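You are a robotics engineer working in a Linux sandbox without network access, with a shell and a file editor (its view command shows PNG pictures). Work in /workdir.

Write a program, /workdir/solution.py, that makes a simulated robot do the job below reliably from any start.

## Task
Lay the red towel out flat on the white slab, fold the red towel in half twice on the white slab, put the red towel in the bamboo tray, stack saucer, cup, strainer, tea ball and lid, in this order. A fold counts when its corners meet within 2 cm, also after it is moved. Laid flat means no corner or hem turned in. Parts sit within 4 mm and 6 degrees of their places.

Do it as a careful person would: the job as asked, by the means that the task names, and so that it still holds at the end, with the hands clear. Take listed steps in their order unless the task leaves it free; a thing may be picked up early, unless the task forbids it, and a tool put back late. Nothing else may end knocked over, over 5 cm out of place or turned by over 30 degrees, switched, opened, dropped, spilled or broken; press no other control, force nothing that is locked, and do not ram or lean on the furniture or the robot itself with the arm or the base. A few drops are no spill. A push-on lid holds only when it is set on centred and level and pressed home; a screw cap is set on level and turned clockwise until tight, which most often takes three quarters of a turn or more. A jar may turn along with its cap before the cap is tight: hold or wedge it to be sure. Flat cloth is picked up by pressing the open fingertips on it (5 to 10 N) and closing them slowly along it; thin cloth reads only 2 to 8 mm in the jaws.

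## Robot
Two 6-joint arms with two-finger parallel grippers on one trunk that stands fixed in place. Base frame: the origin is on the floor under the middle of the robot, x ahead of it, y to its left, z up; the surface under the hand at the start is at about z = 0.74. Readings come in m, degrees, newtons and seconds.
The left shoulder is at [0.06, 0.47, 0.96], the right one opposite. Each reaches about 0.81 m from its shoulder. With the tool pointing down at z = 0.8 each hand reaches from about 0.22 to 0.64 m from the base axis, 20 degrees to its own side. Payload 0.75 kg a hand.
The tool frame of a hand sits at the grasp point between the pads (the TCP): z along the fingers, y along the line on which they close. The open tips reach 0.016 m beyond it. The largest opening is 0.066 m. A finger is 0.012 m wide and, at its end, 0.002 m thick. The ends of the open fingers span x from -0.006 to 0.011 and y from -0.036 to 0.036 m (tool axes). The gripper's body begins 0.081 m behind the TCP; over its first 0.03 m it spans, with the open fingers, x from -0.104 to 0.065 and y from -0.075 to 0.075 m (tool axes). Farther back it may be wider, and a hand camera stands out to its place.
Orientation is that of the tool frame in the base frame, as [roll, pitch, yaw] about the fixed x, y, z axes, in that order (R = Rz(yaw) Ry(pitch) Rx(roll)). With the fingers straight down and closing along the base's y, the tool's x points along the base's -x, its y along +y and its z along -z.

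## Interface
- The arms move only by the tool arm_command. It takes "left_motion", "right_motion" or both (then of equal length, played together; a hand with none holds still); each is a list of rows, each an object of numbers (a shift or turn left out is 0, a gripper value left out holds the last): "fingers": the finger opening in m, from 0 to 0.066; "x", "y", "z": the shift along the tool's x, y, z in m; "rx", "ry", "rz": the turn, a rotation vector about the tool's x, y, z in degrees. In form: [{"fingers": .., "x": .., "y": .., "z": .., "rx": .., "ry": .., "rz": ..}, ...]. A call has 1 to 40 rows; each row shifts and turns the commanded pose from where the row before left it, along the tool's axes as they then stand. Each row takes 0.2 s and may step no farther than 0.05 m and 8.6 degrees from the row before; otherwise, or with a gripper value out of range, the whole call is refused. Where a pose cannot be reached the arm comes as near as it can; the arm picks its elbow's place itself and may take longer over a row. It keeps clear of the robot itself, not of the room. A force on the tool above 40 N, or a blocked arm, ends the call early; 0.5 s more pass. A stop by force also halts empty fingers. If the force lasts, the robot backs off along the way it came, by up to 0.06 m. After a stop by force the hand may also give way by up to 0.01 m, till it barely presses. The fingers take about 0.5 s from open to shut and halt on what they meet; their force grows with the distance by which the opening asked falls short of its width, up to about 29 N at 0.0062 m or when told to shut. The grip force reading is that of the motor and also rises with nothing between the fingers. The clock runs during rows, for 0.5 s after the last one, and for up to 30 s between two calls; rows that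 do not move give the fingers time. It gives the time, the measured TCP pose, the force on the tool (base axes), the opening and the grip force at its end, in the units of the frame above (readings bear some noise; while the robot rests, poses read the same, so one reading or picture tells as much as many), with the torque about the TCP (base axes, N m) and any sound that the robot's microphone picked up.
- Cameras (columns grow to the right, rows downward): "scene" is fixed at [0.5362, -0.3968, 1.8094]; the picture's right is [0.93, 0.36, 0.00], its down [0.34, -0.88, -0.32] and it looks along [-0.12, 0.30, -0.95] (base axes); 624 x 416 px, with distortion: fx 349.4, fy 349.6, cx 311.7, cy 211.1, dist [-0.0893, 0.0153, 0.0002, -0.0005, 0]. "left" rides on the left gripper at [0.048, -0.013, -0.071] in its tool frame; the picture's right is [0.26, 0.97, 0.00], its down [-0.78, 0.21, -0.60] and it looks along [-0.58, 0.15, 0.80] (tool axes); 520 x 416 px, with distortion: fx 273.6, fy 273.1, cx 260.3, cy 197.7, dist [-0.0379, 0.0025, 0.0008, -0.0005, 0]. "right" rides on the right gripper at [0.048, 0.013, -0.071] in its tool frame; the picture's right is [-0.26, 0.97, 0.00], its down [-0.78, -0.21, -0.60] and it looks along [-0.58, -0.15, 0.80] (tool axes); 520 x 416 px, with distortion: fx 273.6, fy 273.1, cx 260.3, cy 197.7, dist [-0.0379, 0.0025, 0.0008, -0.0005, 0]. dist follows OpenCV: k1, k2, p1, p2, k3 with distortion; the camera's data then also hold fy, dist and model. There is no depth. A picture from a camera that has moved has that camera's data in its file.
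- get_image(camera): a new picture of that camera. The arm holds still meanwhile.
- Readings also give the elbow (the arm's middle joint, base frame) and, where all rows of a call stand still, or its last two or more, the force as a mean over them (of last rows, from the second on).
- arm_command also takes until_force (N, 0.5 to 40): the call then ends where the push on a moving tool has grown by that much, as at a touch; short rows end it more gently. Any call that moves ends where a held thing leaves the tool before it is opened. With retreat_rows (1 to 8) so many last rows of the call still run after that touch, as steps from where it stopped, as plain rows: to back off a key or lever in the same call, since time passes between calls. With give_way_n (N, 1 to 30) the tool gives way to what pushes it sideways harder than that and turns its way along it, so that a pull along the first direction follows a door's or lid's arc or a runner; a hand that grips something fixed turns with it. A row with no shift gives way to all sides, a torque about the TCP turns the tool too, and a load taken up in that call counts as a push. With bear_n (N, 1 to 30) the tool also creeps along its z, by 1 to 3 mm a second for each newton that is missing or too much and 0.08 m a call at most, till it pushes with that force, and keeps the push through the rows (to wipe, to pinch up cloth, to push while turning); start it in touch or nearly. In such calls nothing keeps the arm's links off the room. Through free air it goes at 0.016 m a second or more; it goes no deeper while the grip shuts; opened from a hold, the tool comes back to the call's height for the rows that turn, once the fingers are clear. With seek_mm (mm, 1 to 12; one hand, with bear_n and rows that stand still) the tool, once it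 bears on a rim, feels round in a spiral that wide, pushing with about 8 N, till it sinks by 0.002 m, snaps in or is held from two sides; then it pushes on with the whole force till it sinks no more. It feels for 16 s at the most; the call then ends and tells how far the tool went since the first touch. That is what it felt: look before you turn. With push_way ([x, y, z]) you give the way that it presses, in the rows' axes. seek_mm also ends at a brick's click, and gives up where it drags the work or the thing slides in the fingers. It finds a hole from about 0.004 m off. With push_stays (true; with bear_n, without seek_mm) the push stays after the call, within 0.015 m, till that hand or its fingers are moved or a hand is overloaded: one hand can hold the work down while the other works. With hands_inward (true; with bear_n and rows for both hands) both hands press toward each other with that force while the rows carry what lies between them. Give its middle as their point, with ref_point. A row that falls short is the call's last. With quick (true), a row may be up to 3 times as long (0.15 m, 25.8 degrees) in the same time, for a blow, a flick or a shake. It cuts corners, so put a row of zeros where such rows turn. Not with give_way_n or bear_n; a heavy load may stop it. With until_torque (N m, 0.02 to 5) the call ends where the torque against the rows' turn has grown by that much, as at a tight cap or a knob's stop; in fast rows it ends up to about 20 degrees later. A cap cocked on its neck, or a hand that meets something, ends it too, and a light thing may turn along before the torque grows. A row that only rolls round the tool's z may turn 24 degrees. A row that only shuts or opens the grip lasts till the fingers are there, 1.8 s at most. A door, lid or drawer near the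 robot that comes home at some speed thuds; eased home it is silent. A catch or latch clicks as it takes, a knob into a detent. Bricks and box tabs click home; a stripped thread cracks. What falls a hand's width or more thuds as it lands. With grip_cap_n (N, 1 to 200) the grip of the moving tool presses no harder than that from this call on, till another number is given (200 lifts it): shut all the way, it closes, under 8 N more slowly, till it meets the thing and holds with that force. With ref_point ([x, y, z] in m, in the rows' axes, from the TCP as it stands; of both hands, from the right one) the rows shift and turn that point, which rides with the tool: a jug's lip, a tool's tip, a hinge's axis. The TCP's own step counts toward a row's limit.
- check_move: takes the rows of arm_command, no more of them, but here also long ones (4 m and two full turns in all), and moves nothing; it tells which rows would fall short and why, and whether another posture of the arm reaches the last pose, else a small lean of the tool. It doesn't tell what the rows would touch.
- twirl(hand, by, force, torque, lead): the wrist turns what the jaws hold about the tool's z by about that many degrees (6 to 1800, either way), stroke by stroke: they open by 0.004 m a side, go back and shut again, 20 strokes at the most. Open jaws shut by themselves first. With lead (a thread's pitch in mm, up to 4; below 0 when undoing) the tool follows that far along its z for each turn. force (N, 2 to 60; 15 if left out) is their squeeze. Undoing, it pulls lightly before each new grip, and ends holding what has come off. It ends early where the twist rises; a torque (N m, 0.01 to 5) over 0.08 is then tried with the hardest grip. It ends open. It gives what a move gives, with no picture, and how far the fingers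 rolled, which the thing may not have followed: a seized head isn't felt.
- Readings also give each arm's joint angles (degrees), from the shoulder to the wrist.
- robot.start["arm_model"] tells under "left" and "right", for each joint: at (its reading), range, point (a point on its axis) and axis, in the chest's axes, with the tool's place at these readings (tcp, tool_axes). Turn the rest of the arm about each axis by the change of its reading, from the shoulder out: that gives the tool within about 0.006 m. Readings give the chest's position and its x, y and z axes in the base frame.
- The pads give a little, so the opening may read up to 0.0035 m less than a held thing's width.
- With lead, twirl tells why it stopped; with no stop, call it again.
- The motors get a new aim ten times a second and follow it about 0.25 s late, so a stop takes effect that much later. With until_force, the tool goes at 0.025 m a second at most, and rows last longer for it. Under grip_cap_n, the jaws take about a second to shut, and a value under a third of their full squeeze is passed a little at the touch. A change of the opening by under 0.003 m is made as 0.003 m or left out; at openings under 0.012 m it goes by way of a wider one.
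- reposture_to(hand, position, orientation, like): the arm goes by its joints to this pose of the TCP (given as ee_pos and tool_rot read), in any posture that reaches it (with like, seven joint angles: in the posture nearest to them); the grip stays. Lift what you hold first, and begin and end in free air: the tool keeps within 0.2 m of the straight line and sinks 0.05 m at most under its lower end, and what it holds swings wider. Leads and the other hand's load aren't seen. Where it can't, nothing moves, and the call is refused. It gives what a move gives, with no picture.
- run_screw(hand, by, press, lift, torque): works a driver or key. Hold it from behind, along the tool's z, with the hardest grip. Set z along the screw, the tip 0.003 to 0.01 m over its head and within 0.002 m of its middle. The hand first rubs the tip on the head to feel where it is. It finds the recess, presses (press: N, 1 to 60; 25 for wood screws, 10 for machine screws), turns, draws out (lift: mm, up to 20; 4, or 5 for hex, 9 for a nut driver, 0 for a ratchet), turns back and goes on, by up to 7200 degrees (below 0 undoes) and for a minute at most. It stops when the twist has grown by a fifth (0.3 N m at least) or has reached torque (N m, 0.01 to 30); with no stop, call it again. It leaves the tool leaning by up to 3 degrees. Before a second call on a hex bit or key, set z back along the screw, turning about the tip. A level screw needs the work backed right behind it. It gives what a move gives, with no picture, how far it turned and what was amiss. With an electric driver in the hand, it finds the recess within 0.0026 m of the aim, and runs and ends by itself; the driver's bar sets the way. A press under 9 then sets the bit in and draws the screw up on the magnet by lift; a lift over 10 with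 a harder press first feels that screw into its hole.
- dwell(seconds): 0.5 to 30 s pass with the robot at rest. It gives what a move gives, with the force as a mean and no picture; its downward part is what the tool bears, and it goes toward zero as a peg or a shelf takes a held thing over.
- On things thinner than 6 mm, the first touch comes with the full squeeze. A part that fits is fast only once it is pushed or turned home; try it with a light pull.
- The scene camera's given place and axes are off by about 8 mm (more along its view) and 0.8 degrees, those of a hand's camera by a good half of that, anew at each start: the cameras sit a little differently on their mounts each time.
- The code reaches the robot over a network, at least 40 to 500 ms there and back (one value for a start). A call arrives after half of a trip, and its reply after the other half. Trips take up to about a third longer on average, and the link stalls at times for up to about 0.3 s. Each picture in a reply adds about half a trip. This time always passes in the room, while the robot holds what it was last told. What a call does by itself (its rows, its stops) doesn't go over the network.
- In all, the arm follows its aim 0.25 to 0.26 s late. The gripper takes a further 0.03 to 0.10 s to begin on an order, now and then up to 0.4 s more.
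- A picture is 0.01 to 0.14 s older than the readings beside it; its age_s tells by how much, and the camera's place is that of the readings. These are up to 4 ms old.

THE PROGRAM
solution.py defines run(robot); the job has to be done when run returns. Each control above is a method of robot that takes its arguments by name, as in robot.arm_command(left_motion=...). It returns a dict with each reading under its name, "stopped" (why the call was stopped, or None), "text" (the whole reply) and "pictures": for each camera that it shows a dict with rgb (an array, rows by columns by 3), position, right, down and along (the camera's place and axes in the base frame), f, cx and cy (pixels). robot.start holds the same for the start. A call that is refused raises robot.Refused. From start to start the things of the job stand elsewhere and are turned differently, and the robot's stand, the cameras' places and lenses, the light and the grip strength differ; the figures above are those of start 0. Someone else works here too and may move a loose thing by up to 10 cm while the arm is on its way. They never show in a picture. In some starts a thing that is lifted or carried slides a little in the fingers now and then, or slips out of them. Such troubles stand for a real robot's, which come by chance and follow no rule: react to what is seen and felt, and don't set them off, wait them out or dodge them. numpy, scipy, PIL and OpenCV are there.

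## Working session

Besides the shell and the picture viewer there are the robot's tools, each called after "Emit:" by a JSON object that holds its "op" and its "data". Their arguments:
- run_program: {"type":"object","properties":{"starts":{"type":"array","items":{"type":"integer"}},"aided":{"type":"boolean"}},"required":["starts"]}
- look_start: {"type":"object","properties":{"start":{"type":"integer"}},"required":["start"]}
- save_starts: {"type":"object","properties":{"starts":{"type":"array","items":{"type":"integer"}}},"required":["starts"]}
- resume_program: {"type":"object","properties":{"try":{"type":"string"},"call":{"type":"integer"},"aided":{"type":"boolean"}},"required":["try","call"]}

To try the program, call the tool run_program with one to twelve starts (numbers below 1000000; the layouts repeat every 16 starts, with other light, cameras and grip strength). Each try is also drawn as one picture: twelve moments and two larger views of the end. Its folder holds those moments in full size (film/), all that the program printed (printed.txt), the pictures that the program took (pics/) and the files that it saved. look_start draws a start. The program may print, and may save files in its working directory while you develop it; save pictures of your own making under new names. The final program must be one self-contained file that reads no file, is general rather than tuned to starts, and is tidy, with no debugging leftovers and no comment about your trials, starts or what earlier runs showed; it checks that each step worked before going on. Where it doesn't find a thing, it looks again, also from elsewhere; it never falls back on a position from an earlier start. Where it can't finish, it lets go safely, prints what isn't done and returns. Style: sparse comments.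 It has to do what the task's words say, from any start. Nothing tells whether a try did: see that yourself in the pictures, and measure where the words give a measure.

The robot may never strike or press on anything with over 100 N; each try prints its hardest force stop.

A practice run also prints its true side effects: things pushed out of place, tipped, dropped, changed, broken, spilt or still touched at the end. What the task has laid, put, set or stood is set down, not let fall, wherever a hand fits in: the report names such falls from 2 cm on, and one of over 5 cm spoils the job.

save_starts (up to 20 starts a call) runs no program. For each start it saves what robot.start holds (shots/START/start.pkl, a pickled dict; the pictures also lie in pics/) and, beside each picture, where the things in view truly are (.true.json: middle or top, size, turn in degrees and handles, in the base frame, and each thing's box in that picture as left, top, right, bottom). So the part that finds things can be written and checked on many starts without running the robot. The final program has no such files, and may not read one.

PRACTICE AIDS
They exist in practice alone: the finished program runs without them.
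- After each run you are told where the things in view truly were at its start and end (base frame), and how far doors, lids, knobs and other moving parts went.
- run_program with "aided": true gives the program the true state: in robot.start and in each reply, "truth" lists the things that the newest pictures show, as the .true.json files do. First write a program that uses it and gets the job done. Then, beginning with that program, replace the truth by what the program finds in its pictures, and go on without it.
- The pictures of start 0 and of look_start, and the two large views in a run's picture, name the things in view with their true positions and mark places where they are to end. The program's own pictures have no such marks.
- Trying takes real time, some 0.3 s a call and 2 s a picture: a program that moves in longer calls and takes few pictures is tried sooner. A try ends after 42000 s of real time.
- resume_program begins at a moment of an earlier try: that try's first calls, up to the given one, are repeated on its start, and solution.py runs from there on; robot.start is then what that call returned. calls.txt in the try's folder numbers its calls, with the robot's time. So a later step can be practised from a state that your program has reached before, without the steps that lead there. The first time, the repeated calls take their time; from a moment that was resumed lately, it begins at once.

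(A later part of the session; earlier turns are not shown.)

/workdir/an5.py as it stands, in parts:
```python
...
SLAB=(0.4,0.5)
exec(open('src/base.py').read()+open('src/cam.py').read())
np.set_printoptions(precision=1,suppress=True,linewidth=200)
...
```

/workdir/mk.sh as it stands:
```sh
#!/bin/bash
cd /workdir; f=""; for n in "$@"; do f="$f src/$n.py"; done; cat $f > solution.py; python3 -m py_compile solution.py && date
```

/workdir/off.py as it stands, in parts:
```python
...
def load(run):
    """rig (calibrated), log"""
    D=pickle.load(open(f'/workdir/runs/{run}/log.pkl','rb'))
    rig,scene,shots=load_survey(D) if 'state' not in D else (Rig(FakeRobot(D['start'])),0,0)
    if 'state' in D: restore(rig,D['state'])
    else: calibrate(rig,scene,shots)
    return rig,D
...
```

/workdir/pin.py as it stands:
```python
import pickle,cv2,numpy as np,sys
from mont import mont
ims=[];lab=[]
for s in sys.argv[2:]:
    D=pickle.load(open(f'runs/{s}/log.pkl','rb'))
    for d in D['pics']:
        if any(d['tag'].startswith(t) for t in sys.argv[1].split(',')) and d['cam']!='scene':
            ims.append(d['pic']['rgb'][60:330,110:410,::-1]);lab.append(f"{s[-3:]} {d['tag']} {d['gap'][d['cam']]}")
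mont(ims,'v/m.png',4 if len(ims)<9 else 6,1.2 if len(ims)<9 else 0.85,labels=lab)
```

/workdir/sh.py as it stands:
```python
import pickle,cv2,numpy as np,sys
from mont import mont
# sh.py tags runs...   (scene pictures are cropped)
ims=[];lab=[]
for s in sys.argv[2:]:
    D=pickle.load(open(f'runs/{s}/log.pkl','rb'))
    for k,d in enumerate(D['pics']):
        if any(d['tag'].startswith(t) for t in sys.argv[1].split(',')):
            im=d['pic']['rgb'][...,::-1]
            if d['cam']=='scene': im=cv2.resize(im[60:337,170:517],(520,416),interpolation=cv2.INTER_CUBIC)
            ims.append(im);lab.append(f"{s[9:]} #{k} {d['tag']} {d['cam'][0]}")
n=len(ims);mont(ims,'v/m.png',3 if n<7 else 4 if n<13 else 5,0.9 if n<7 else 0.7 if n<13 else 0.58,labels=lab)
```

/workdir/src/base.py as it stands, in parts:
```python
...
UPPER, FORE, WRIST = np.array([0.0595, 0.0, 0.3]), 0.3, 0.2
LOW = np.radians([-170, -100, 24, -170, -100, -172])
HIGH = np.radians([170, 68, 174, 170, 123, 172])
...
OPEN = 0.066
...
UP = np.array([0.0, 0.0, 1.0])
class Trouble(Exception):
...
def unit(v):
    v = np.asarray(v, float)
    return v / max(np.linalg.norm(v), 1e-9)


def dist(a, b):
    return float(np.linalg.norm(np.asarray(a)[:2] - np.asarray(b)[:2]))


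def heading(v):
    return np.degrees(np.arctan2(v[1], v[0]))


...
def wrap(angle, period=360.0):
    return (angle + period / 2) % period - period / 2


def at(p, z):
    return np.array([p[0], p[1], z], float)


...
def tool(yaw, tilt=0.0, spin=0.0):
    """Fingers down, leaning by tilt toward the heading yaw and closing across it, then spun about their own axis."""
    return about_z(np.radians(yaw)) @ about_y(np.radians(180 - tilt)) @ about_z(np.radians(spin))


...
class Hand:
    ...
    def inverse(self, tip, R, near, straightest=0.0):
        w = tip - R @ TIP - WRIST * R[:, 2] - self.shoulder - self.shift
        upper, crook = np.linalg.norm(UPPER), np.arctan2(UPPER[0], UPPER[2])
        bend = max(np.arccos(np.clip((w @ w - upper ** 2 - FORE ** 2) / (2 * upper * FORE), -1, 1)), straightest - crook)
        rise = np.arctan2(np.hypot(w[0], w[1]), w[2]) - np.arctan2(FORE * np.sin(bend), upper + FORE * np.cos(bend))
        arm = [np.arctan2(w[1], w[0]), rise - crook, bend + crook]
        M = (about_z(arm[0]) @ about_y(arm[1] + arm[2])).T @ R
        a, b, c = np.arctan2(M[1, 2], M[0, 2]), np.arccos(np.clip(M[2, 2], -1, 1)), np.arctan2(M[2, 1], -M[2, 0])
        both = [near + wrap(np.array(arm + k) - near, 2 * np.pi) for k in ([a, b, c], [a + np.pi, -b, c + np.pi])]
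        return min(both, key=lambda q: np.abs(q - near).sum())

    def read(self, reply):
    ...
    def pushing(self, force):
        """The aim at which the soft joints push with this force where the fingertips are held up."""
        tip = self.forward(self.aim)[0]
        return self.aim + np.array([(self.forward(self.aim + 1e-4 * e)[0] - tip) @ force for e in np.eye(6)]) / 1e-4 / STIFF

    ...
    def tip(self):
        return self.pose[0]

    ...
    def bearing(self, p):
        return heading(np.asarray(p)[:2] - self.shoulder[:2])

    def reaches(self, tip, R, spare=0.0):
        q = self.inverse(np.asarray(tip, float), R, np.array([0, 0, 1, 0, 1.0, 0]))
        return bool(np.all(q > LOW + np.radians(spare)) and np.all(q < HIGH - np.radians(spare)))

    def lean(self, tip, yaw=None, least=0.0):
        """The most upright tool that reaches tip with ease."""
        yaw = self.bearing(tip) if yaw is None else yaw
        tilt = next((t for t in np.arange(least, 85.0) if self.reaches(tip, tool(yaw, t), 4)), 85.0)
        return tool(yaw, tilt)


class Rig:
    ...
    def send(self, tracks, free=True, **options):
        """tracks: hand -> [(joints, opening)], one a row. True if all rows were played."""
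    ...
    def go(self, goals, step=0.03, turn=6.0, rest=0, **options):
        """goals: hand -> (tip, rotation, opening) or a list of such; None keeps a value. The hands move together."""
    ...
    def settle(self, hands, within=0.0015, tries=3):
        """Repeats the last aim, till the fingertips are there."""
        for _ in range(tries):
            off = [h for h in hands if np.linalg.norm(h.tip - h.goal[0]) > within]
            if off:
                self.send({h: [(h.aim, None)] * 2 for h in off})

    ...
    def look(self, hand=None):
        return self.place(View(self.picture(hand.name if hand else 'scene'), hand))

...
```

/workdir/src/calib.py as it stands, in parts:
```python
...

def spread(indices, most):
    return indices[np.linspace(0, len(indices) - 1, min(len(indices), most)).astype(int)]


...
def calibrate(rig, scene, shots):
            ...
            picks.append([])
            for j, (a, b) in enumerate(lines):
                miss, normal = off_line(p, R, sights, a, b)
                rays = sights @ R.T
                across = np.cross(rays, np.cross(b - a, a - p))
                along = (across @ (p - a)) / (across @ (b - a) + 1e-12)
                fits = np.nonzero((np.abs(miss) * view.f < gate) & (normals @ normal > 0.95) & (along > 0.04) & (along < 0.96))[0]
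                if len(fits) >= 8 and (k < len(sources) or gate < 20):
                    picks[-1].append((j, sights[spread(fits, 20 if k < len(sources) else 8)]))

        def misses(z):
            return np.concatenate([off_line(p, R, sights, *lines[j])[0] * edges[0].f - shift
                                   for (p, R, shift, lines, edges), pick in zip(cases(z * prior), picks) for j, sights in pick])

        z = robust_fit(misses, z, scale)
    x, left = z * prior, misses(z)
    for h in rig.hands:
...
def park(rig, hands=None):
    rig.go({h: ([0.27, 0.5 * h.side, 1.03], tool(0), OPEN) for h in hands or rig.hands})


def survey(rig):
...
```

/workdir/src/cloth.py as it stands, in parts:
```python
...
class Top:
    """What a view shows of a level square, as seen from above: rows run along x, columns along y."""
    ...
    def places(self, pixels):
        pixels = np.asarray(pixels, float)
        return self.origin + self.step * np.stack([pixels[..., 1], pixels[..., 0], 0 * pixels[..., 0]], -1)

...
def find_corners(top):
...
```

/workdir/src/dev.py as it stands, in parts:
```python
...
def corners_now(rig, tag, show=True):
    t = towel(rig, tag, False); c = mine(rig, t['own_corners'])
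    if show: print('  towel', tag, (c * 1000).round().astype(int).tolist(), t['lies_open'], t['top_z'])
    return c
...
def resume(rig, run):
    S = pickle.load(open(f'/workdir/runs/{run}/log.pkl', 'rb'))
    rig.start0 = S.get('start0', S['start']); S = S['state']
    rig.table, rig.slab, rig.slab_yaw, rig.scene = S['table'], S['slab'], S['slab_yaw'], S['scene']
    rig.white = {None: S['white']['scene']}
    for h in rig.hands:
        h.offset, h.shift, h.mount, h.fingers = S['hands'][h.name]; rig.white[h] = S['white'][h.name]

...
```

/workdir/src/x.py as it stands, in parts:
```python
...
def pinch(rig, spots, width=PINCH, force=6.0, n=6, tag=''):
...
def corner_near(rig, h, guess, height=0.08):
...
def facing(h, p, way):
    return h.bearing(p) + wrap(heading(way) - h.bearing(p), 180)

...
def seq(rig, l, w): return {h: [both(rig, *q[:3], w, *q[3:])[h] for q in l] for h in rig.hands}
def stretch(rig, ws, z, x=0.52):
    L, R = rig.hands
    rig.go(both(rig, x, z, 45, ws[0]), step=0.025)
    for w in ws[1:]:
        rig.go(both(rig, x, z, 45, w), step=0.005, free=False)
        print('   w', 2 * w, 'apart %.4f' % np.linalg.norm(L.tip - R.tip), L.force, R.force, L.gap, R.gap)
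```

View /workdir/v/m.png

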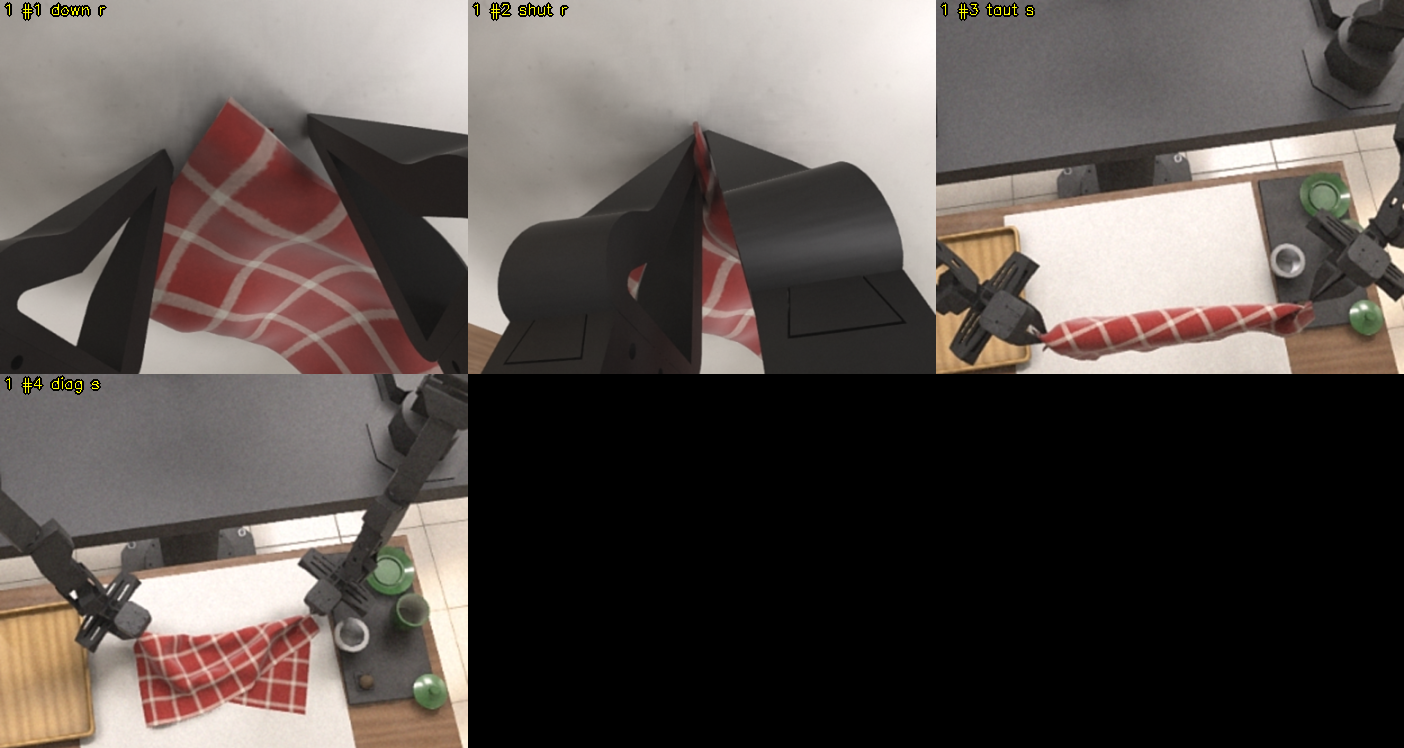

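```bash
cd /workdir && tail -1 runs/011_start1/calls.txt && cat > src/e6.py <<'E'

def straddle(rig, h, i, d=0.022, width=0.06):
    for k in range(3):
        c = corners_now(rig, 'grab', False)
        corner = corner_near(rig, h, c[i])
        p = corner.point + d * corner.inward
        if pinch(rig, {h: (p, facing(h, p, corner.inward))}, width=width, n=8): return
    raise Trouble('no grip')

def job(rig):
    L, R = rig.hands
    resume(rig, '011_start1'); s = rig.slab
    rig.go(seq(rig, [(0.30, 0.765, 30)], 0.19), step=0.02)
    rig.go({R: [(None, None, 0.03), (R.tip + [0, -0.03, 0.1],)]})
    straddle(rig, R, 2)
    rig.go({R: (R.tip + 0.05 * UP,), L: (L.tip + 0.1 * UP,)})
    stretch(rig, [0.14, 0.155, 0.165], 1.08); corners_now(rig, 'taut')
    rig.go(seq(rig, [(0.62, 1.03, 45), (0.58, 0.96, 40), (0.38, 0.78, 30), (0.30, 0.757, 30)], 0.162), step=0.02)
    corners_now(rig, 'laid')
    rig.go({h: [(None, None, 0.03), (h.tip + [-0.02, 0.02 * h.side, 0.03],), (h.tip + [-0.02, 0.08 * h.side, 0.2], tool(0), OPEN)] for h in (L, R)})
    corners_now(rig, 'flat'); rig.look(L, 'flat'); rig.look(R, 'flat')
E
./mk.sh base cam calib cloth dev x e6
```

```text
70 108.9 s get_image
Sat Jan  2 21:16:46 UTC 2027
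```

Emit:
{"op": "resume_program", "data": {"try": "011_start1", "call": 70, "aided": true}}

```text
start 1: the program ran to its end; ended at 128 s after 17 calls; force stops 0; side effects: tea towel is still touched; picture: runs/012_start1/film.png
truly, at the start (base frame, m): red towel middle [0.51, 0.071, 0.762], its own corners [[0.546, 0.179, 0.742], [0.462, 0.063, 0.741], [0.536, -0.044, 0.741], [0.604, 0.169, 0.741]], 24% lying open; white slab top [0.448, -0.02, 0.74], turned -90.0 degrees; towel tray top [0.408, -0.339, 0.746], turned -89.0 degrees; green saucer middle [0.306, 0.364, 0.757], turned -4.0 degrees; green tea cup middle [0.402, 0.37, 0.783], turned -92.0 degrees; tea strainer middle [0.427, 0.254, 0.771], turned -108.0 degrees; pressed tea ball middle [0.512, 0.271, 0.762], turned -94.0 degrees; green cup lid middle [0.548, 0.386, 0.766], turned 112.0 degrees; tea board middle [0.402, 0.323, 0.747], turned -92.0 degrees; bamboo tray middle [0.408, -0.339, 0.751], turned -89.0 degrees
truly, at the end (base frame, m): red towel middle [0.371, -0.004, 0.746], its own corners [[0.492, 0.142, 0.741], [0.319, -0.165, 0.741], [0.483, -0.169, 0.741], [0.35, 0.202, 0.741]], 54% lying open; white slab top [0.448, -0.02, 0.74], turned -90.0 degrees; towel tray top [0.408, -0.339, 0.746], turned -89.0 degrees; green saucer middle [0.306, 0.364, 0.757], turned -4.0 degrees; green tea cup middle [0.402, 0.37, 0.783], turned -92.0 degrees; tea strainer middle [0.427, 0.254, 0.771], turned -108.0 degrees; pressed tea ball middle [0.512, 0.271, 0.762], turned -94.0 degrees; green cup lid middle [0.548, 0.386, 0.766], turned 112.0 degrees; tea board middle [0.402, 0.323, 0.747], turned -92.0 degrees; bamboo tray middle [0.408, -0.339, 0.751], turned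 -89.0 degrees
!! call not played 114.5 None ['right hand out of reach, approached as far as the arm can: row 1 (row 1: joint 6 at its end (1 is at the shoulder); short by 0.034 m and 6.0 degrees)']
  corner [-15.2 -17.9   0. ] [1.2  0.94 0.39 3.07 1.09 0.  ]
  pinch right hover [-0.8 -0.9  0.2] down [ 23.9 -22.    1.1] [ 1.1 -1.4 13.5] shut [ 18.7 -18.1  -2.8] [ 0.7 -0.8  9.8] gap 0.0 t 124.7
TROUBLE no corner
```

```bash
cd /workdir && python3 sh.py down,shut,taut,laid,flat 012_start1
```

```text
(no output)
```

View /workdir/v/m.png

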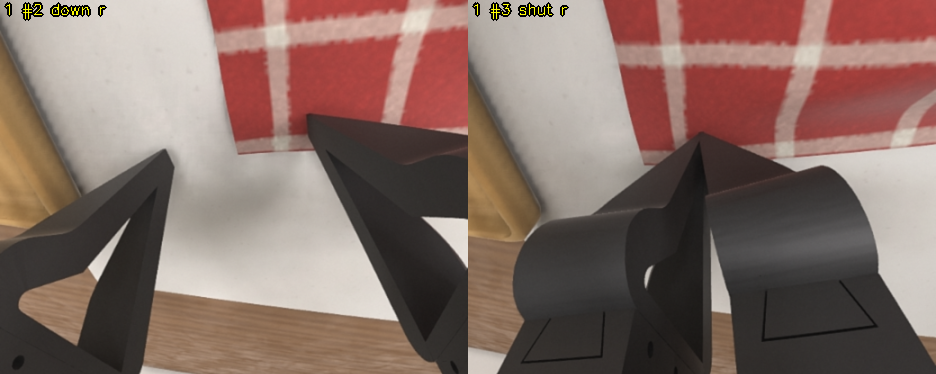

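```bash
cd /workdir && cat > t2.py <<'E'
import pickle,numpy as np,sys
np.set_printoptions(precision=1,suppress=True,linewidth=200)
D=pickle.load(open(f'runs/{sys.argv[1]}/log.pkl','rb'))
for m in D['moves']:
    for n in sys.argv[2:]:
        d=m[n];print(m['clock'],m['ok'],m['n'],np.degrees(d['q']),np.degrees(d['aim']),d['tip']*1000,d['gap'])
E
python3 t2.py 012_start1 right; python3 - <<'E'
import os;os.chdir('/workdir')
from off import *
rig,D=load('012_start1');h=rig.right
for z in (0.75,0.85,0.95,1.05,1.2):
    print('z',z)
    for tilt in (0,15,30,45,60,75):
        row=[]
        for r in np.arange(0.3,0.8,0.05):
            p=at(h.shoulder+[r,0,0],z);q=np.degrees(h.inverse(p,tool(0,tilt),np.array([0,0,1,0,1.,0])))
            row.append('%4d'%q[4] if q[2]>26 else '   .')
        print('  tilt %2d'%tilt,*row)
E
```

```text
111.2 True 4 [ 56.6  20.2 131.7  58.6  -3.3 -61.5] [  56.4   21.   131.  -104.1    2.4  101.4] [ 300.  -163.8  768.9] 0.0034
113.2 True 5 [  53.1   -0.4  131.5  169.4  -20.6 -174.7] [ 52.8  -0.  131.7  -8.6  19.6   2.7] [ 301.2 -194.5  871.4] 0.0302
114.5 False 7 [  53.    -0.5  131.5  168.6  -20.6 -174. ] [  53.    -0.5  131.5  168.6  -20.6 -174. ] [ 302.1 -195.4  872.2] 0.0659
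117.3 True 10 [  43.9   47.9   71.5  164.4  -62.8 -153. ] [  43.4   47.4   72.7  163.7  -61.6 -153.3] [ 461.6 -161.9  763.2] 0.0601
118.3 True 2 [  43.4   47.4   72.9  164.   -60.9 -154. ] [  43.4   47.4   72.7  163.7  -61.6 -153.3] [ 465.4 -166.2  761. ] 0.0601
119.2 True 2 [  43.4   47.2   72.9  163.7  -61.6 -153.4] [  43.4   47.4   72.7  163.7  -61.6 -153.3] [ 464.3 -168.4  762.3] 0.0601
121.2 True 7 [  43.4   48.7   72.4  163.5  -60.1 -153. ] [  43.4   48.6   72.8  163.7  -60.2 -153.3] [ 467.6 -166.3  751.4] 0.0601
122.2 True 2 [  43.2   49.    72.4  164.6  -60.1 -153.1] [  43.4   49.8   73.5  165.   -60.  -153.3] [ 465.8 -165.8  748.9] 0.0596
124.7 True 8 [  43.7   49.3   72.4  165.1  -60.  -153.3] [  43.4   49.8   73.5  165.   -60.  -153.3] [ 460.7 -161.9  745. ] 0.0
126.4 True 4 [  43.7   44.    71.4  163.4  -66.  -153.3] [  43.4   43.8   71.4  163.7  -66.4 -153.3] [ 465.9 -166.7  799.2] 0.0
128.0 True 4 [  40.6   47.5   57.9  164.4  -76.1 -173.1] [  41.    48.1   57.3  163.7  -76.2 -172.8] [ 503.3 -172.   833.6] 0.0659
z 0.75
  tilt  0   32   37   43   50   57   67    .    .    .    .
  tilt 15   10   15   20   26   33   40   50   65    .    .
  tilt 30  -16  -10   -4    2    8   15   23   32   47    .
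  tilt 45  -48  -39  -31  -24  -17  -10   -3    5   15   32
  tilt 60  -85  -71  -61  -52  -44  -36  -28  -20  -10    2
  tilt 75 -116 -101  -89  -78  -69  -60  -51  -43  -33  -22
z 0.85
  tilt  0   52   55   59   64   71   80    .    .    .    .
  tilt 15   34   36   38   42   47   54   63    .    .    .
  tilt 30   14   14   16   19   24   29   35   44   60    .
  tilt 45  -12  -11   -9   -5   -2    4   10   17   26    .
  tilt 60  -46  -42  -37  -32  -27  -22  -16   -9   -2    9
  tilt 75  -91  -78  -69  -61  -54  -47  -41  -33  -25  -15
z 0.95
  tilt  0   72   74   76   81   87   99    .    .    .    .
  tilt 15   57   56   57   60   64   70   81    .    .    .
  tilt 30   40   37   37   38   41   45   51   61    .    .
  tilt 45   21   17   15   15   17   20   25   31   41    .
  tilt 60   -8  -10  -11  -10   -8   -5   -2    5   12   22
  tilt 75  -36  -39  -40  -38  -35  -31  -26  -20  -13   -5
z 1.05
  tilt  0   92   93   95  100  110    .    .    .    .    .
  tilt 15   76   75   76   78   83   91    .    .    .    .
  tilt 30   60   58   57   57   59   63   71    .    .    .
  tilt 45   43   38   36   35   36   38   42   49    .    .
  tilt 60   25   18   14   12   12   13   16   21   28    .
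  tilt 75   12  -10  -13  -14  -14  -12   -9   -5    2   10
z 1.2
  tilt  0  123  127    .    .    .    .    .    .    .    .
  tilt 15  106  106  109    .    .    .    .    .    .    .
  tilt 30   88   86   86   88   95    .    .    .    .    .
  tilt 45   70   66   65   64   66   70    .    .    .    .
  tilt 60   51   46   43   41   41   42   46   53    .    .
  tilt 75   32   25   20   17   16   16   18   22   30    .
```

```bash
cd /workdir && python3 - <<'E'
s=open('src/base.py').read()
s=s.replace("LOW = np.radians([-170, -100, 24, -170, -100, -172])","LOW = np.radians([-170, -100, 24, -170, 12, -172])")
s=s.replace("""        both = [near + wrap(np.array(arm + k) - near, 2 * np.pi) for k in ([a, b, c], [a + np.pi, -b, c + np.pi])]
        return min(both, key=lambda q: np.abs(q - near).sum())
""","""        return near + wrap(np.array(arm + [a, b, c]) - near, 2 * np.pi)
""")
s=s.replace("""    def lean(self, tip, yaw=None, least=0.0):
        \"\"\"The most upright tool that reaches tip with ease.\"\"\"
        yaw = self.bearing(tip) if yaw is None else yaw
        tilt = next((t for t in np.arange(least, 85.0) if self.reaches(tip, tool(yaw, t), 4)), 85.0)
        return tool(yaw, tilt)
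""","""    def tilt_for(self, tip, yaw, wish=0.0):
        \"\"\"The tilt nearest to wish with which tip is reached with ease, or None.\"\"\"
        tilts = sorted(np.arange(-45.0, 80.0), key=lambda t: abs(t - wish))
        return next((t for t in tilts if self.reaches(tip, tool(yaw, t), 4)), None)

    def lean(self, tip, yaw=None, wish=0.0):
        yaw = self.bearing(tip) if yaw is None else yaw
        tilt = self.tilt_for(tip, yaw, wish)
        if tilt is None:
            raise Trouble(f'the {self.name} hand does not reach {np.round(tip, 2)}')
        return tool(yaw, tilt)
""")
open('src/base.py','w').write(s)
E
./mk.sh base cam calib cloth dev x e6
```

```text
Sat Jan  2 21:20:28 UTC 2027
```

Emit:
{"op": "resume_program", "data": {"try": "011_start1", "call": 70, "aided": true}}

```text
start 1: the program ran to its end; ended at 114 s after 5 calls; force stops 0; side effects: tea towel is still touched; picture: runs/013_start1/film.png
truly, at the start (base frame, m): red towel middle [0.51, 0.071, 0.762], its own corners [[0.546, 0.179, 0.742], [0.462, 0.063, 0.741], [0.536, -0.044, 0.741], [0.604, 0.169, 0.741]], 24% lying open; white slab top [0.448, -0.02, 0.74], turned -90.0 degrees; towel tray top [0.408, -0.339, 0.746], turned -89.0 degrees; green saucer middle [0.306, 0.364, 0.757], turned -4.0 degrees; green tea cup middle [0.402, 0.37, 0.783], turned -92.0 degrees; tea strainer middle [0.427, 0.254, 0.771], turned -108.0 degrees; pressed tea ball middle [0.512, 0.271, 0.762], turned -94.0 degrees; green cup lid middle [0.548, 0.386, 0.766], turned 112.0 degrees; tea board middle [0.402, 0.323, 0.747], turned -92.0 degrees; bamboo tray middle [0.408, -0.339, 0.751], turned -89.0 degrees
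truly, at the end (base frame, m): red towel middle [0.416, 0.001, 0.748], its own corners [[0.546, 0.134, 0.741], [0.351, -0.16, 0.741], [0.522, -0.15, 0.741], [0.401, 0.207, 0.747]], 53% lying open; white slab top [0.448, -0.02, 0.74], turned -90.0 degrees; towel tray top [0.408, -0.339, 0.746], turned -89.0 degrees; green saucer middle [0.306, 0.364, 0.757], turned -4.0 degrees; green tea cup middle [0.402, 0.37, 0.783], turned -92.0 degrees; tea strainer middle [0.427, 0.254, 0.771], turned -108.0 degrees; pressed tea ball middle [0.512, 0.271, 0.762], turned -94.0 degrees; green cup lid middle [0.548, 0.386, 0.766], turned 112.0 degrees; tea board middle [0.402, 0.323, 0.747], turned -92.0 degrees; bamboo tray middle [0.408, -0.339, 0.751], turned -89.0 degrees
!! call not played 110.1 None ["left hand out of reach, approached as far as the arm can: row 1 (row 1: the arm can't take that pose from this posture; short by 0.031 m and 6.0 degrees)"]
TROUBLE no corner
```

```bash
cd /workdir && python3 sh.py down,shut,taut,laid,flat 013_start1
```

```text
Traceback (most recent call last):
  File "/workdir/sh.py", line 12, in <module>
    n=len(ims);mont(ims,'v/m.png',3 if n<7 else 4 if n<13 else 5,0.9 if n<7 else 0.7 if n<13 else 0.58,labels=lab)
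               ~~~~^^^^^^^^^^^^^^^^^^^^^^^^^^^^^^^^^^^^^^^^^^^^^^^^^^^^^^^^^^^^^^^^^^^^^^^^^^^^^^^^^^^^^^^^^^^^^^^
  File "/workdir/mont.py", line 12, in mont
    H=max(i.shape[0] for i in ims);W=max(i.shape[1] for i in ims)
ValueError: max() iterable argument is empty
```

View /workdir/v/m.png

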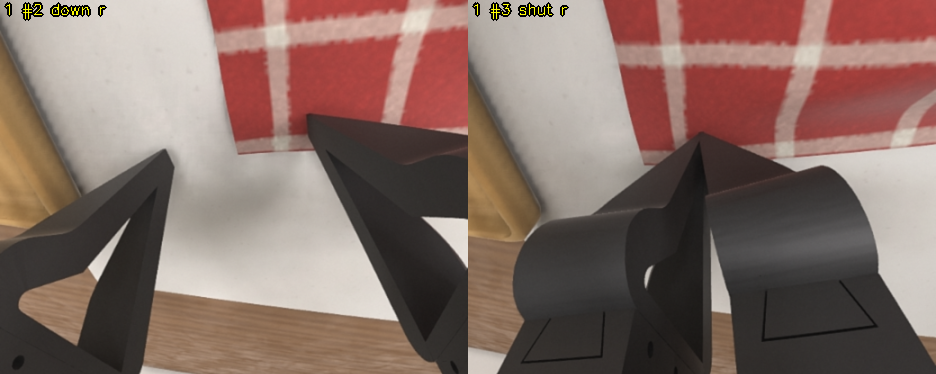

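```bash
cd /workdir
cat > src/towel.py <<'E'


# ---------------------------------------------------------------- handling the towel

LONG, SHORT = 0.36, 0.25
BITE = 0.022        # how far inside a corner the fingers close


def holds(h):
    return 0.0003 < h.gap < 0.03


def other(rig, h):
    return rig.right if h is rig.left else rig.left


def carry(h, p, tilt=0.0, yaw=None):
    p = np.array(p, float)
    return p, h.lean(p, yaw, tilt)


def overview(rig):
    top = Top(rig.look(), rig.slab + 0.001 * UP, 0.46, 0.002)
    if not top.cloth.any():
        raise Trouble('the towel was not found')
    return top


def end_of(top, way):
    """The cloth's farthest point that way, and the way into the cloth from there."""
    cloth = top.places(np.argwhere(top.cloth)[:, ::-1])
    if not len(cloth):
        return None
    point = cloth[np.argmax(cloth @ way)]
    return point, unit(cloth[np.linalg.norm(cloth - point, axis=1) < 0.045].mean(0) - point)


def straddling(rig, h, p, inward):
    """A pose with the fingertips level, on both sides of the line from p inward as nearly as the arm can."""
    p = at(p, rig.table)
    off = wrap(heading(inward) - h.bearing(p), 180)
    for share in np.linspace(1, 0, 10):
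        yaw = h.bearing(p) + share * off
        tilt = h.tilt_for(p, yaw)
        if tilt is not None and (abs(tilt) <= 20 or share == 0):
            return p, tool(yaw, tilt)
    raise Trouble(f'the {h.name} hand does not reach the towel')


def hover(rig, spots, height=0.08):
    """Close views of these spots."""
    rig.go({h: (*carry(h, at(p, rig.table + height)), OPEN) for h, p in spots.items()})
    return {h: Top(rig.look(h, 'hover'), at(p, rig.table + 0.001), 0.12, 0.0007) for h, p in spots.items()}


def pinch(rig, poses, width=0.06, force=4.0):
    rig.go({h: [(p + 0.06 * UP, R, width), (p + 0.015 * UP, R)] for h, (p, R) in poses.items()})
    rig.settle(poses, 0.002)
    rig.go({h: (p - 0.002 * UP, R) for h, (p, R) in poses.items()}, step=0.007, free=False)
    down = {h: h.aim for h in poses}
    press = {h: h.pushing(-force * UP) for h in poses}
    rig.send({h: [(press[h], None)] * 2 for h in poses}, free=False)
    e1 = {h: h.tip - poses[h][0] for h in poses}
    rig.send({h: [(press[h], w) for w in np.linspace(width, 0, 8)[1:]] + [(press[h], 0)] for h in poses}, free=False)
    for h in poses:
        rig.look(h, 'shut')
        print('  pinch', h.name, 'down', (e1[h] * 1000).round(1), 'shut', ((h.tip - poses[h][0]) * 1000).round(1), 'gap', h.gap, 't', rig.last['clock'])
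        h.aim = down[h]
    rig.go({h: (p + 0.04 * UP, R) for h, (p, R) in poses.items()}, step=0.015)
    return all(holds(h) for h in poses)


def let_go(rig, hands):
    """Opens, and leaves upward and back."""
    rig.go({h: [(None, None, 0.015), (None, None, 0.03), (h.tip + 0.05 * UP,), (*carry(h, at(h.tip, max(h.tip[2], rig.table) + 0.1)), OPEN)] for h in hands}, step=0.02)


def take_end(rig, h, guess, way):
    """Grips the cloth at its farthest point that way."""
    for bite in (BITE, BITE + 0.01, BITE + 0.02):
        for _ in range(3):
            end = end_of(hover(rig, {h: guess})[h], way)
            if end is None:
                return False
            guess, moved = end[0], dist(end[0], guess)
            if moved < 0.03:
                break
        if pinch(rig, {h: straddling(rig, h, end[0] + bite * end[1], end[1])}):
            return True
    return False


def trail(rig, h, length):
    """Lets the towel hang out from the hand, and lays its tail toward the other arm. Gives the way of the tail."""
    near = np.array([rig.slab[0] - 0.13, h.side * max(h.side * rig.slab[1] - 0.13, -0.12), 0])
    far = np.array([rig.slab[0] + 0.08, rig.slab[1] + h.side * 0.14, 0])
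    way, z = unit(near - far), rig.table
    rig.go({h: [carry(h, at(h.tip, z + 0.15), 15), carry(h, at((h.tip + near) / 2, z + 0.42), 35), carry(h, at(near, z + 0.47), 45)]}, rest=3)
    corners_now(rig, 'high')
    if holds(h):
        rig.go({h: [carry(h, at(near, z + length), 40), carry(h, at(near - 0.1 * way, z + length - 0.06), 35),
                    carry(h, at(far, z + 0.1), 20)]}, step=0.025)
    return way


def abreast(rig, x, y, height, width, tilt=0.0, yaw=50.0):
    return {h: carry(h, [x, y + h.side * width / 2, rig.table + height], tilt, -yaw * h.side) for h in rig.hands}


def stretch(rig, x, y, height, least, most):
    """Moves the hands apart till the cloth between them is taut, and gives that width."""
    left, right = rig.hands
    rig.go(abreast(rig, x, y, height, least, 35), step=0.025)
    for width in np.arange(least + 0.02, most + 0.04, 0.02):
        if not (holds(left) and holds(right)):
            break
        rig.go(abreast(rig, x, y, height, width, 35), step=0.006, free=False)
        apart = dist(left.tip, right.tip)
        print('   w %.3f apart %.4f' % (width, apart), left.gap, right.gap)
        if width - apart > 0.014:
            return apart


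def together(*poses):
    return {h: [p[h] for p in poses] for h in poses[0]}


def spread(rig, least, most, drop, x_end):
    """Stretches the towel between the hands, and lays it down while drawing it toward the robot."""
    y, x = rig.slab[1] / 2, rig.slab[0] + 0.08
    rig.go({h: carry(h, at(h.tip, rig.table + 0.14), 10) for h in rig.hands})
    width = stretch(rig, x, y, drop + 0.06, least, most)
    corners_now(rig, 'taut')
    if width is None:
        return False
    width -= 0.01
    rig.go(together(abreast(rig, x + 0.04, y, drop + 0.02, width, 35), abreast(rig, x - 0.04, y, drop - 0.05, width, 30),
                    abreast(rig, x_end + 0.06, y, 0.05, width, 10), abreast(rig, x_end, y, 0.015, width)), step=0.02)
    corners_now(rig, 'laid')
    return all(holds(h) for h in rig.hands)


def true_corner(rig, h, guess, within=0.06):
    for _ in range(2):
        found = [c for c in find_corners(hover(rig, {h: guess})[h]) if dist(c.point, guess) < within]
        print('   corners', [((c.point * 1000).round()[:2].tolist(), c.flaws.round(1).tolist()) for c in found[:2]])
        if not found:
            return None
        if dist(found[0].point, guess) < 0.02:
            break
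        guess = found[0].point
    return found[0] if found[0].flaw < 1.2 else None


def open_up(rig, top):
    """From any heap to a towel that lies nearly flat."""
    way = np.array([-1.0, 0, 0])
    point = end_of(top, way)[0]
    h = min(rig.hands, key=lambda h: dist(h.shoulder, point))
    if not take_end(rig, h, point, way):
        return
    length = 0.3
    for _ in range(4):
        way = trail(rig, h, length)
        if not holds(h):
            return
        corners_now(rig, 'tail')
        point = end_of(overview(rig), way)[0]
        length = np.linalg.norm(h.tip - point) + 0.02
        print('  tail', point, 'length %.3f' % length)
        if length < 0.36:
            rig.go({h: carry(h, at(h.tip, rig.table + 0.03))})
            let_go(rig, [h])
            park(rig, [h])
        h = other(rig, h)
        if not take_end(rig, h, point, way):
            return
        if holds(other(rig, h)):
            break
        length = 0.41
    else:
        return
    if not spread(rig, length - 0.05, np.hypot(LONG, SHORT), 0.21, rig.slab[0] - 0.18):
        return
    h = rig.right
    let_go(rig, [h])
    point = end_of(overview(rig), unit([1.0, 0.6 * h.side, 0]))[0]
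    corner = true_corner(rig, h, point)
    if corner and pinch(rig, {h: straddling(rig, h, corner.point + BITE * corner.inward, corner.inward)}):
        spread(rig, LONG - 0.08, LONG, SHORT, rig.slab[0] - 0.18)
E
cat > src/e6.py <<'E'

def job(rig):
    survey(rig); park(rig)
    open_up(rig, overview(rig))
    let_go(rig, rig.hands); park(rig)
    corners_now(rig, 'flat')
E
sed -i 's/def spread(indices, most)/def some(indices, most)/; s/sights\[spread(fits/sights[some(fits/' src/calib.py
./mk.sh base cam calib cloth dev towel e6
```

```text
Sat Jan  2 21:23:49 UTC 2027
```

Emit:
{"op": "run_program", "data": {"starts": [0,5,9], "aided": true}}

```text
start 0: the program ran to its end; ended at 153 s after 85 calls; force stops 0; side effects: none; picture: runs/014_start0/film.png
truly, at the start (base frame, m): red towel middle [0.526, 0.111, 0.76], its own corners [[0.582, 0.207, 0.742], [0.473, 0.121, 0.741], [0.503, -0.007, 0.741], [0.597, 0.148, 0.744]], 25% lying open; white slab top [0.448, -0.02, 0.74], turned -90.0 degrees; towel tray top [0.464, -0.36, 0.746], turned -104.0 degrees; green saucer middle [0.318, 0.258, 0.757], turned -25.0 degrees; green tea cup middle [0.421, 0.372, 0.783], turned -90.0 degrees; tea strainer middle [0.634, 0.316, 0.761], turned 72.0 degrees; pressed tea ball middle [0.535, 0.277, 0.762], turned -91.0 degrees; green cup lid middle [0.309, 0.372, 0.766], turned 86.0 degrees; tea board middle [0.423, 0.325, 0.747], turned -90.0 degrees
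truly, at the end (base frame, m): red towel middle [0.33, 0.019, 0.744], its own corners [[0.252, -0.209, 0.741], [0.348, 0.143, 0.752], [0.318, 0.234, 0.746], [0.489, -0.099, 0.757]], 70% lying open; white slab top [0.448, -0.02, 0.74], turned -90.0 degrees; towel tray top [0.464, -0.36, 0.746], turned -104.0 degrees; green saucer middle [0.318, 0.258, 0.757], turned -25.0 degrees; green tea cup middle [0.421, 0.372, 0.783], turned -90.0 degrees; tea strainer middle [0.634, 0.316, 0.761], turned 72.0 degrees; pressed tea ball middle [0.535, 0.277, 0.762], turned -91.0 degrees; green cup lid middle [0.309, 0.372, 0.766], turned 86.0 degrees; tea board middle [0.423, 0.325, 0.747], turned -90.0 degrees; bamboo tray middle [0.464, -0.36, 0.751], turned -104.0 degrees
  pinch left down [ 3.7 -3.6  5.4] shut [ 4.3 -2.3  4.4] gap 0.0042 t 52.2
  towel high [[346, -160, 1006], [287, -120, 1079], [274, -171, 1169], [362, -103, 1034]] 0.11 1.246
  towel tail [[473, -15, 742], [456, 112, 755], [516, 70, 779], [480, 42, 741]] 0.18 0.87
  tail [ 0.4717 -0.0128  0.7415] length 0.191
  pinch right down [1.7 1.6 1.4] shut [-13.2   9.7   0.9] gap 0.0079 t 94.3
  towel high [[313, 100, 1222], [318, 98, 886], [419, 108, 791], [261, 87, 987]] 0.1 1.226
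  towel tail [[523, -169, 852], [376, 63, 744], [406, 75, 741], [434, -52, 741]] 0.3 0.852
  tail [0.3897 0.1632 0.7415] length 0.389
  pinch left down [ 4.4 -2.1  2.3] shut [-0.9 -6.1  2.1] gap 0.0089 t 126.1
   w 0.359 apart 0.3534 0.0029 0.0022
   w 0.379 apart 0.3654 0.0029 0.0022
   w 0.399 apart 0.3787 0.0029 0.0022
  towel taut [[522, -211, 1020], [530, 140, 945], [535, 221, 968], [539, -78, 799]] 0.16 1.04
  towel laid [[276, -201, 771], [351, 141, 752], [311, 227, 745], [495, -98, 757]] 0.62 0.78
   corners [([454.0, -131.0], [0.0, 0.2, 0.1, 0.3, 0.6, 2.5]), ([498.0, -62.0], [2.3, 1.4, 1.3, 1.9, 0.6, 1.7])]
   corners [([415.0, -146.0], [0.2, 0.2, 0.1, 0.3, 0.5, 2.5])]
  towel flat [[258, -208, 741], [354, 144, 752], [324, 235, 746], [495, -98, 757]] 0.7 0.768

start 5: the program ran to its end; ended at 121 s after 66 calls; force stops 0; side effects: none; picture: runs/014_start5/film.png
truly, at the start (base frame, m): red towel middle [0.585, 0.047, 0.761], its own corners [[0.565, 0.155, 0.741], [0.541, 0.019, 0.742], [0.63, -0.052, 0.741], [0.652, 0.103, 0.741]], 20% lying open; white slab top [0.498, -0.02, 0.74], turned -90.0 degrees; towel tray top [0.433, -0.326, 0.746], turned -94.0 degrees; green saucer middle [0.365, 0.244, 0.757], turned 48.0 degrees; green tea cup middle [0.52, 0.365, 0.783], turned -104.0 degrees; tea strainer middle [0.504, 0.241, 0.771], turned 36.0 degrees; pressed tea ball middle [0.596, 0.276, 0.762], turned -91.0 degrees; green cup lid middle [0.645, 0.346, 0.763], turned -104.0 degrees; tea board middle [0.484, 0.323, 0.747], turned -90.0 degrees; bamboo tray middle [0.433, -0.326, 0.751], turned -94.0 degrees
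truly, at the end (base frame, m): red towel middle [0.375, 0.015, 0.744], its own corners [[0.351, 0.236, 0.742], [0.449, -0.046, 0.742], [0.291, -0.223, 0.752], [0.532, 0.08, 0.741]], 57% lying open; white slab top [0.498, -0.02, 0.74], turned -90.0 degrees; towel tray top [0.434, -0.328, 0.746], turned -94.0 degrees; green saucer middle [0.365, 0.244, 0.757], turned 48.0 degrees; green tea cup middle [0.52, 0.365, 0.783], turned -104.0 degrees; tea strainer middle [0.504, 0.241, 0.771], turned 36.0 degrees; pressed tea ball middle [0.596, 0.276, 0.762], turned -91.0 degrees; green cup lid middle [0.645, 0.346, 0.763], turned -104.0 degrees; bamboo tray middle [0.434, -0.328, 0.751], turned -94.0 degrees; tea board middle [0.484, 0.323, 0.747], turned -90.0 degrees
  pinch left down [ 0.8 -0.2  0.9] shut [-1.1 -4.5  1.1] gap 0.0027 t 54.4
  towel high [[387, -128, 1180], [416, -115, 975], [344, -157, 867], [407, -124, 1019]] 0.1 1.241
  towel tail [[591, 138, 799], [451, -23, 742], [347, -124, 741], [495, 11, 741]] 0.37 0.864
  tail [ 0.3463 -0.1197  0.7412] length 0.367
  pinch right down [0.  0.9 1.2] shut [-0.4  0.7  1.1] gap 0.0027 t 86.9
   w 0.337 apart 0.3343 0.0024 0.0027
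   w 0.357 apart 0.3538 0.0024 0.0027
   w 0.377 apart 0.3715 0.0024 0.0027
   w 0.397 apart 0.3846 0.0024 0.0027
   w 0.417 apart 0.3956 0.0024 0.0027
  towel taut [[594, 197, 975], [563, -40, 881], [552, -229, 1018], [579, 82, 837]] 0.12 1.042
  towel laid [[347, 216, 741], [450, -47, 742], [306, -219, 777], [532, 80, 741]] 0.48 0.781
   corners [([422.0, -114.0], [0.6, 0.2, 0.4, 0.6, 0.2, 2.5])]
   corners [([383.0, -144.0], [0.3, 0.2, 0.2, 0.9, 0.7, 2.5])]
  towel flat [[351, 236, 742], [449, -46, 742], [292, -223, 752], [532, 80, 741]] 0.57 0.769

start 9: the program ran to its end; ended at 170 s after 99 calls; force stops 0; side effects: none; picture: runs/014_start9/film.png
truly, at the start (base frame, m): red towel middle [0.563, 0.052, 0.76], its own corners [[0.603, 0.163, 0.741], [0.512, 0.047, 0.741], [0.54, -0.07, 0.741], [0.663, 0.089, 0.741]], 22% lying open; white slab top [0.448, -0.02, 0.74], turned -90.0 degrees; towel tray top [0.435, -0.298, 0.746], turned -84.0 degrees; green saucer middle [0.303, 0.278, 0.757], turned -137.0 degrees; green tea cup middle [0.668, 0.216, 0.773], turned -141.0 degrees; tea strainer middle [0.464, 0.261, 0.771], turned 169.0 degrees; pressed tea ball middle [0.53, 0.27, 0.762], turned -87.0 degrees; green cup lid middle [0.551, 0.357, 0.766], turned -88.0 degrees; bamboo tray middle [0.435, -0.298, 0.751], turned -84.0 degrees
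truly, at the end (base frame, m): red towel middle [0.334, -0.01, 0.744], its own corners [[0.49, -0.188, 0.745], [0.404, 0.187, 0.754], [0.292, 0.155, 0.756], [0.249, -0.181, 0.769]], 78% lying open; white slab top [0.448, -0.02, 0.74], turned -90.0 degrees; towel tray top [0.435, -0.298, 0.746], turned -84.0 degrees; green saucer middle [0.303, 0.278, 0.757], turned -137.0 degrees; green tea cup middle [0.668, 0.216, 0.773], turned -141.0 degrees; tea strainer middle [0.464, 0.261, 0.771], turned 169.0 degrees; pressed tea ball middle [0.53, 0.27, 0.762], turned -87.0 degrees; green cup lid middle [0.551, 0.357, 0.766], turned -88.0 degrees; tea board middle [0.415, 0.309, 0.747], turned -86.0 degrees; bamboo tray middle [0.435, -0.298, 0.751], turned -84.0 degrees
  pinch left down [ 3.2 -2.1  5.1] shut [ 2.3 -1.   6.6] gap 0.0107 t 44.8
  towel high [[296, -210, 1000], [303, -155, 1104], [266, -147, 1175], [319, -222, 1130]] 0.09 1.246
  towel tail [[431, -44, 741], [472, 90, 748], [489, 86, 796], [523, 31, 745]] 0.19 0.87
  tail [ 0.4321 -0.0445  0.7402] length 0.233
  pinch right down [0.6 0.6 0.2] shut [-9.1  8.4 -0.1] gap 0.0022 t 80.4
  towel high [[297, 81, 1218], [302, 62, 918], [391, 168, 818], [301, 73, 1042]] 0.12 1.244
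  towel tail [[499, -171, 860], [324, -4, 740], [375, 130, 740], [543, -161, 746]] 0.41 0.869
  tail [0.3861 0.1555 0.7402] length 0.376
  pinch left down [ 1.6 -2.6 -0.3] shut [-11.   -6.7  -0.7] gap 0.003 t 110.4
   w 0.346 apart 0.3462 0.0029 0.002
   w 0.366 apart 0.3653 0.0029 0.002
   w 0.386 apart 0.3853 0.0029 0.002
   w 0.406 apart 0.4013 0.0029 0.002
   w 0.426 apart 0.4185 0.0029 0.002
   w 0.446 apart 0.4308 0.003 0.002
  towel taut [[501, -247, 1028], [530, 93, 899], [518, 209, 1008], [540, -88, 850]] 0.14 1.047
  towel laid [[262, -234, 789], [397, 103, 754], [270, 209, 756], [461, -85, 749]] 0.45 0.793
   corners [([464.0, -71.0], [0.7, 0.5, 0.5, 0.6, 0.5, 0.0]), ([408.0, -112.0], [0.2, 0.1, 0.2, 0.1, 0.6, 2.5])]
  pinch right down [-0.9  1.   1. ] shut [-0.9  1.6  1. ] gap 0.0077 t 146.7
   w 0.300 apart 0.2973 0.0029 0.0021
   w 0.320 apart 0.3179 0.0029 0.0021
   w 0.340 apart 0.3315 0.0029 0.0021
   w 0.360 apart 0.3369 0.0031 0.0021
  towel taut [[546, -151, 808], [565, 174, 912], [515, 162, 1048], [512, -191, 1069]] 0.14 1.083
  towel laid [[492, -184, 743], [401, 190, 753], [269, 157, 756], [266, -177, 782]] 0.7 0.785
  towel flat [[492, -184, 744], [402, 190, 753], [290, 157, 755], [251, -179, 768]] 0.78 0.769
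```

```bash
cd /workdir && python3 sh.py tail,laid,flat 014_start0 014_start5 014_start9
```

```text
(no output)
```

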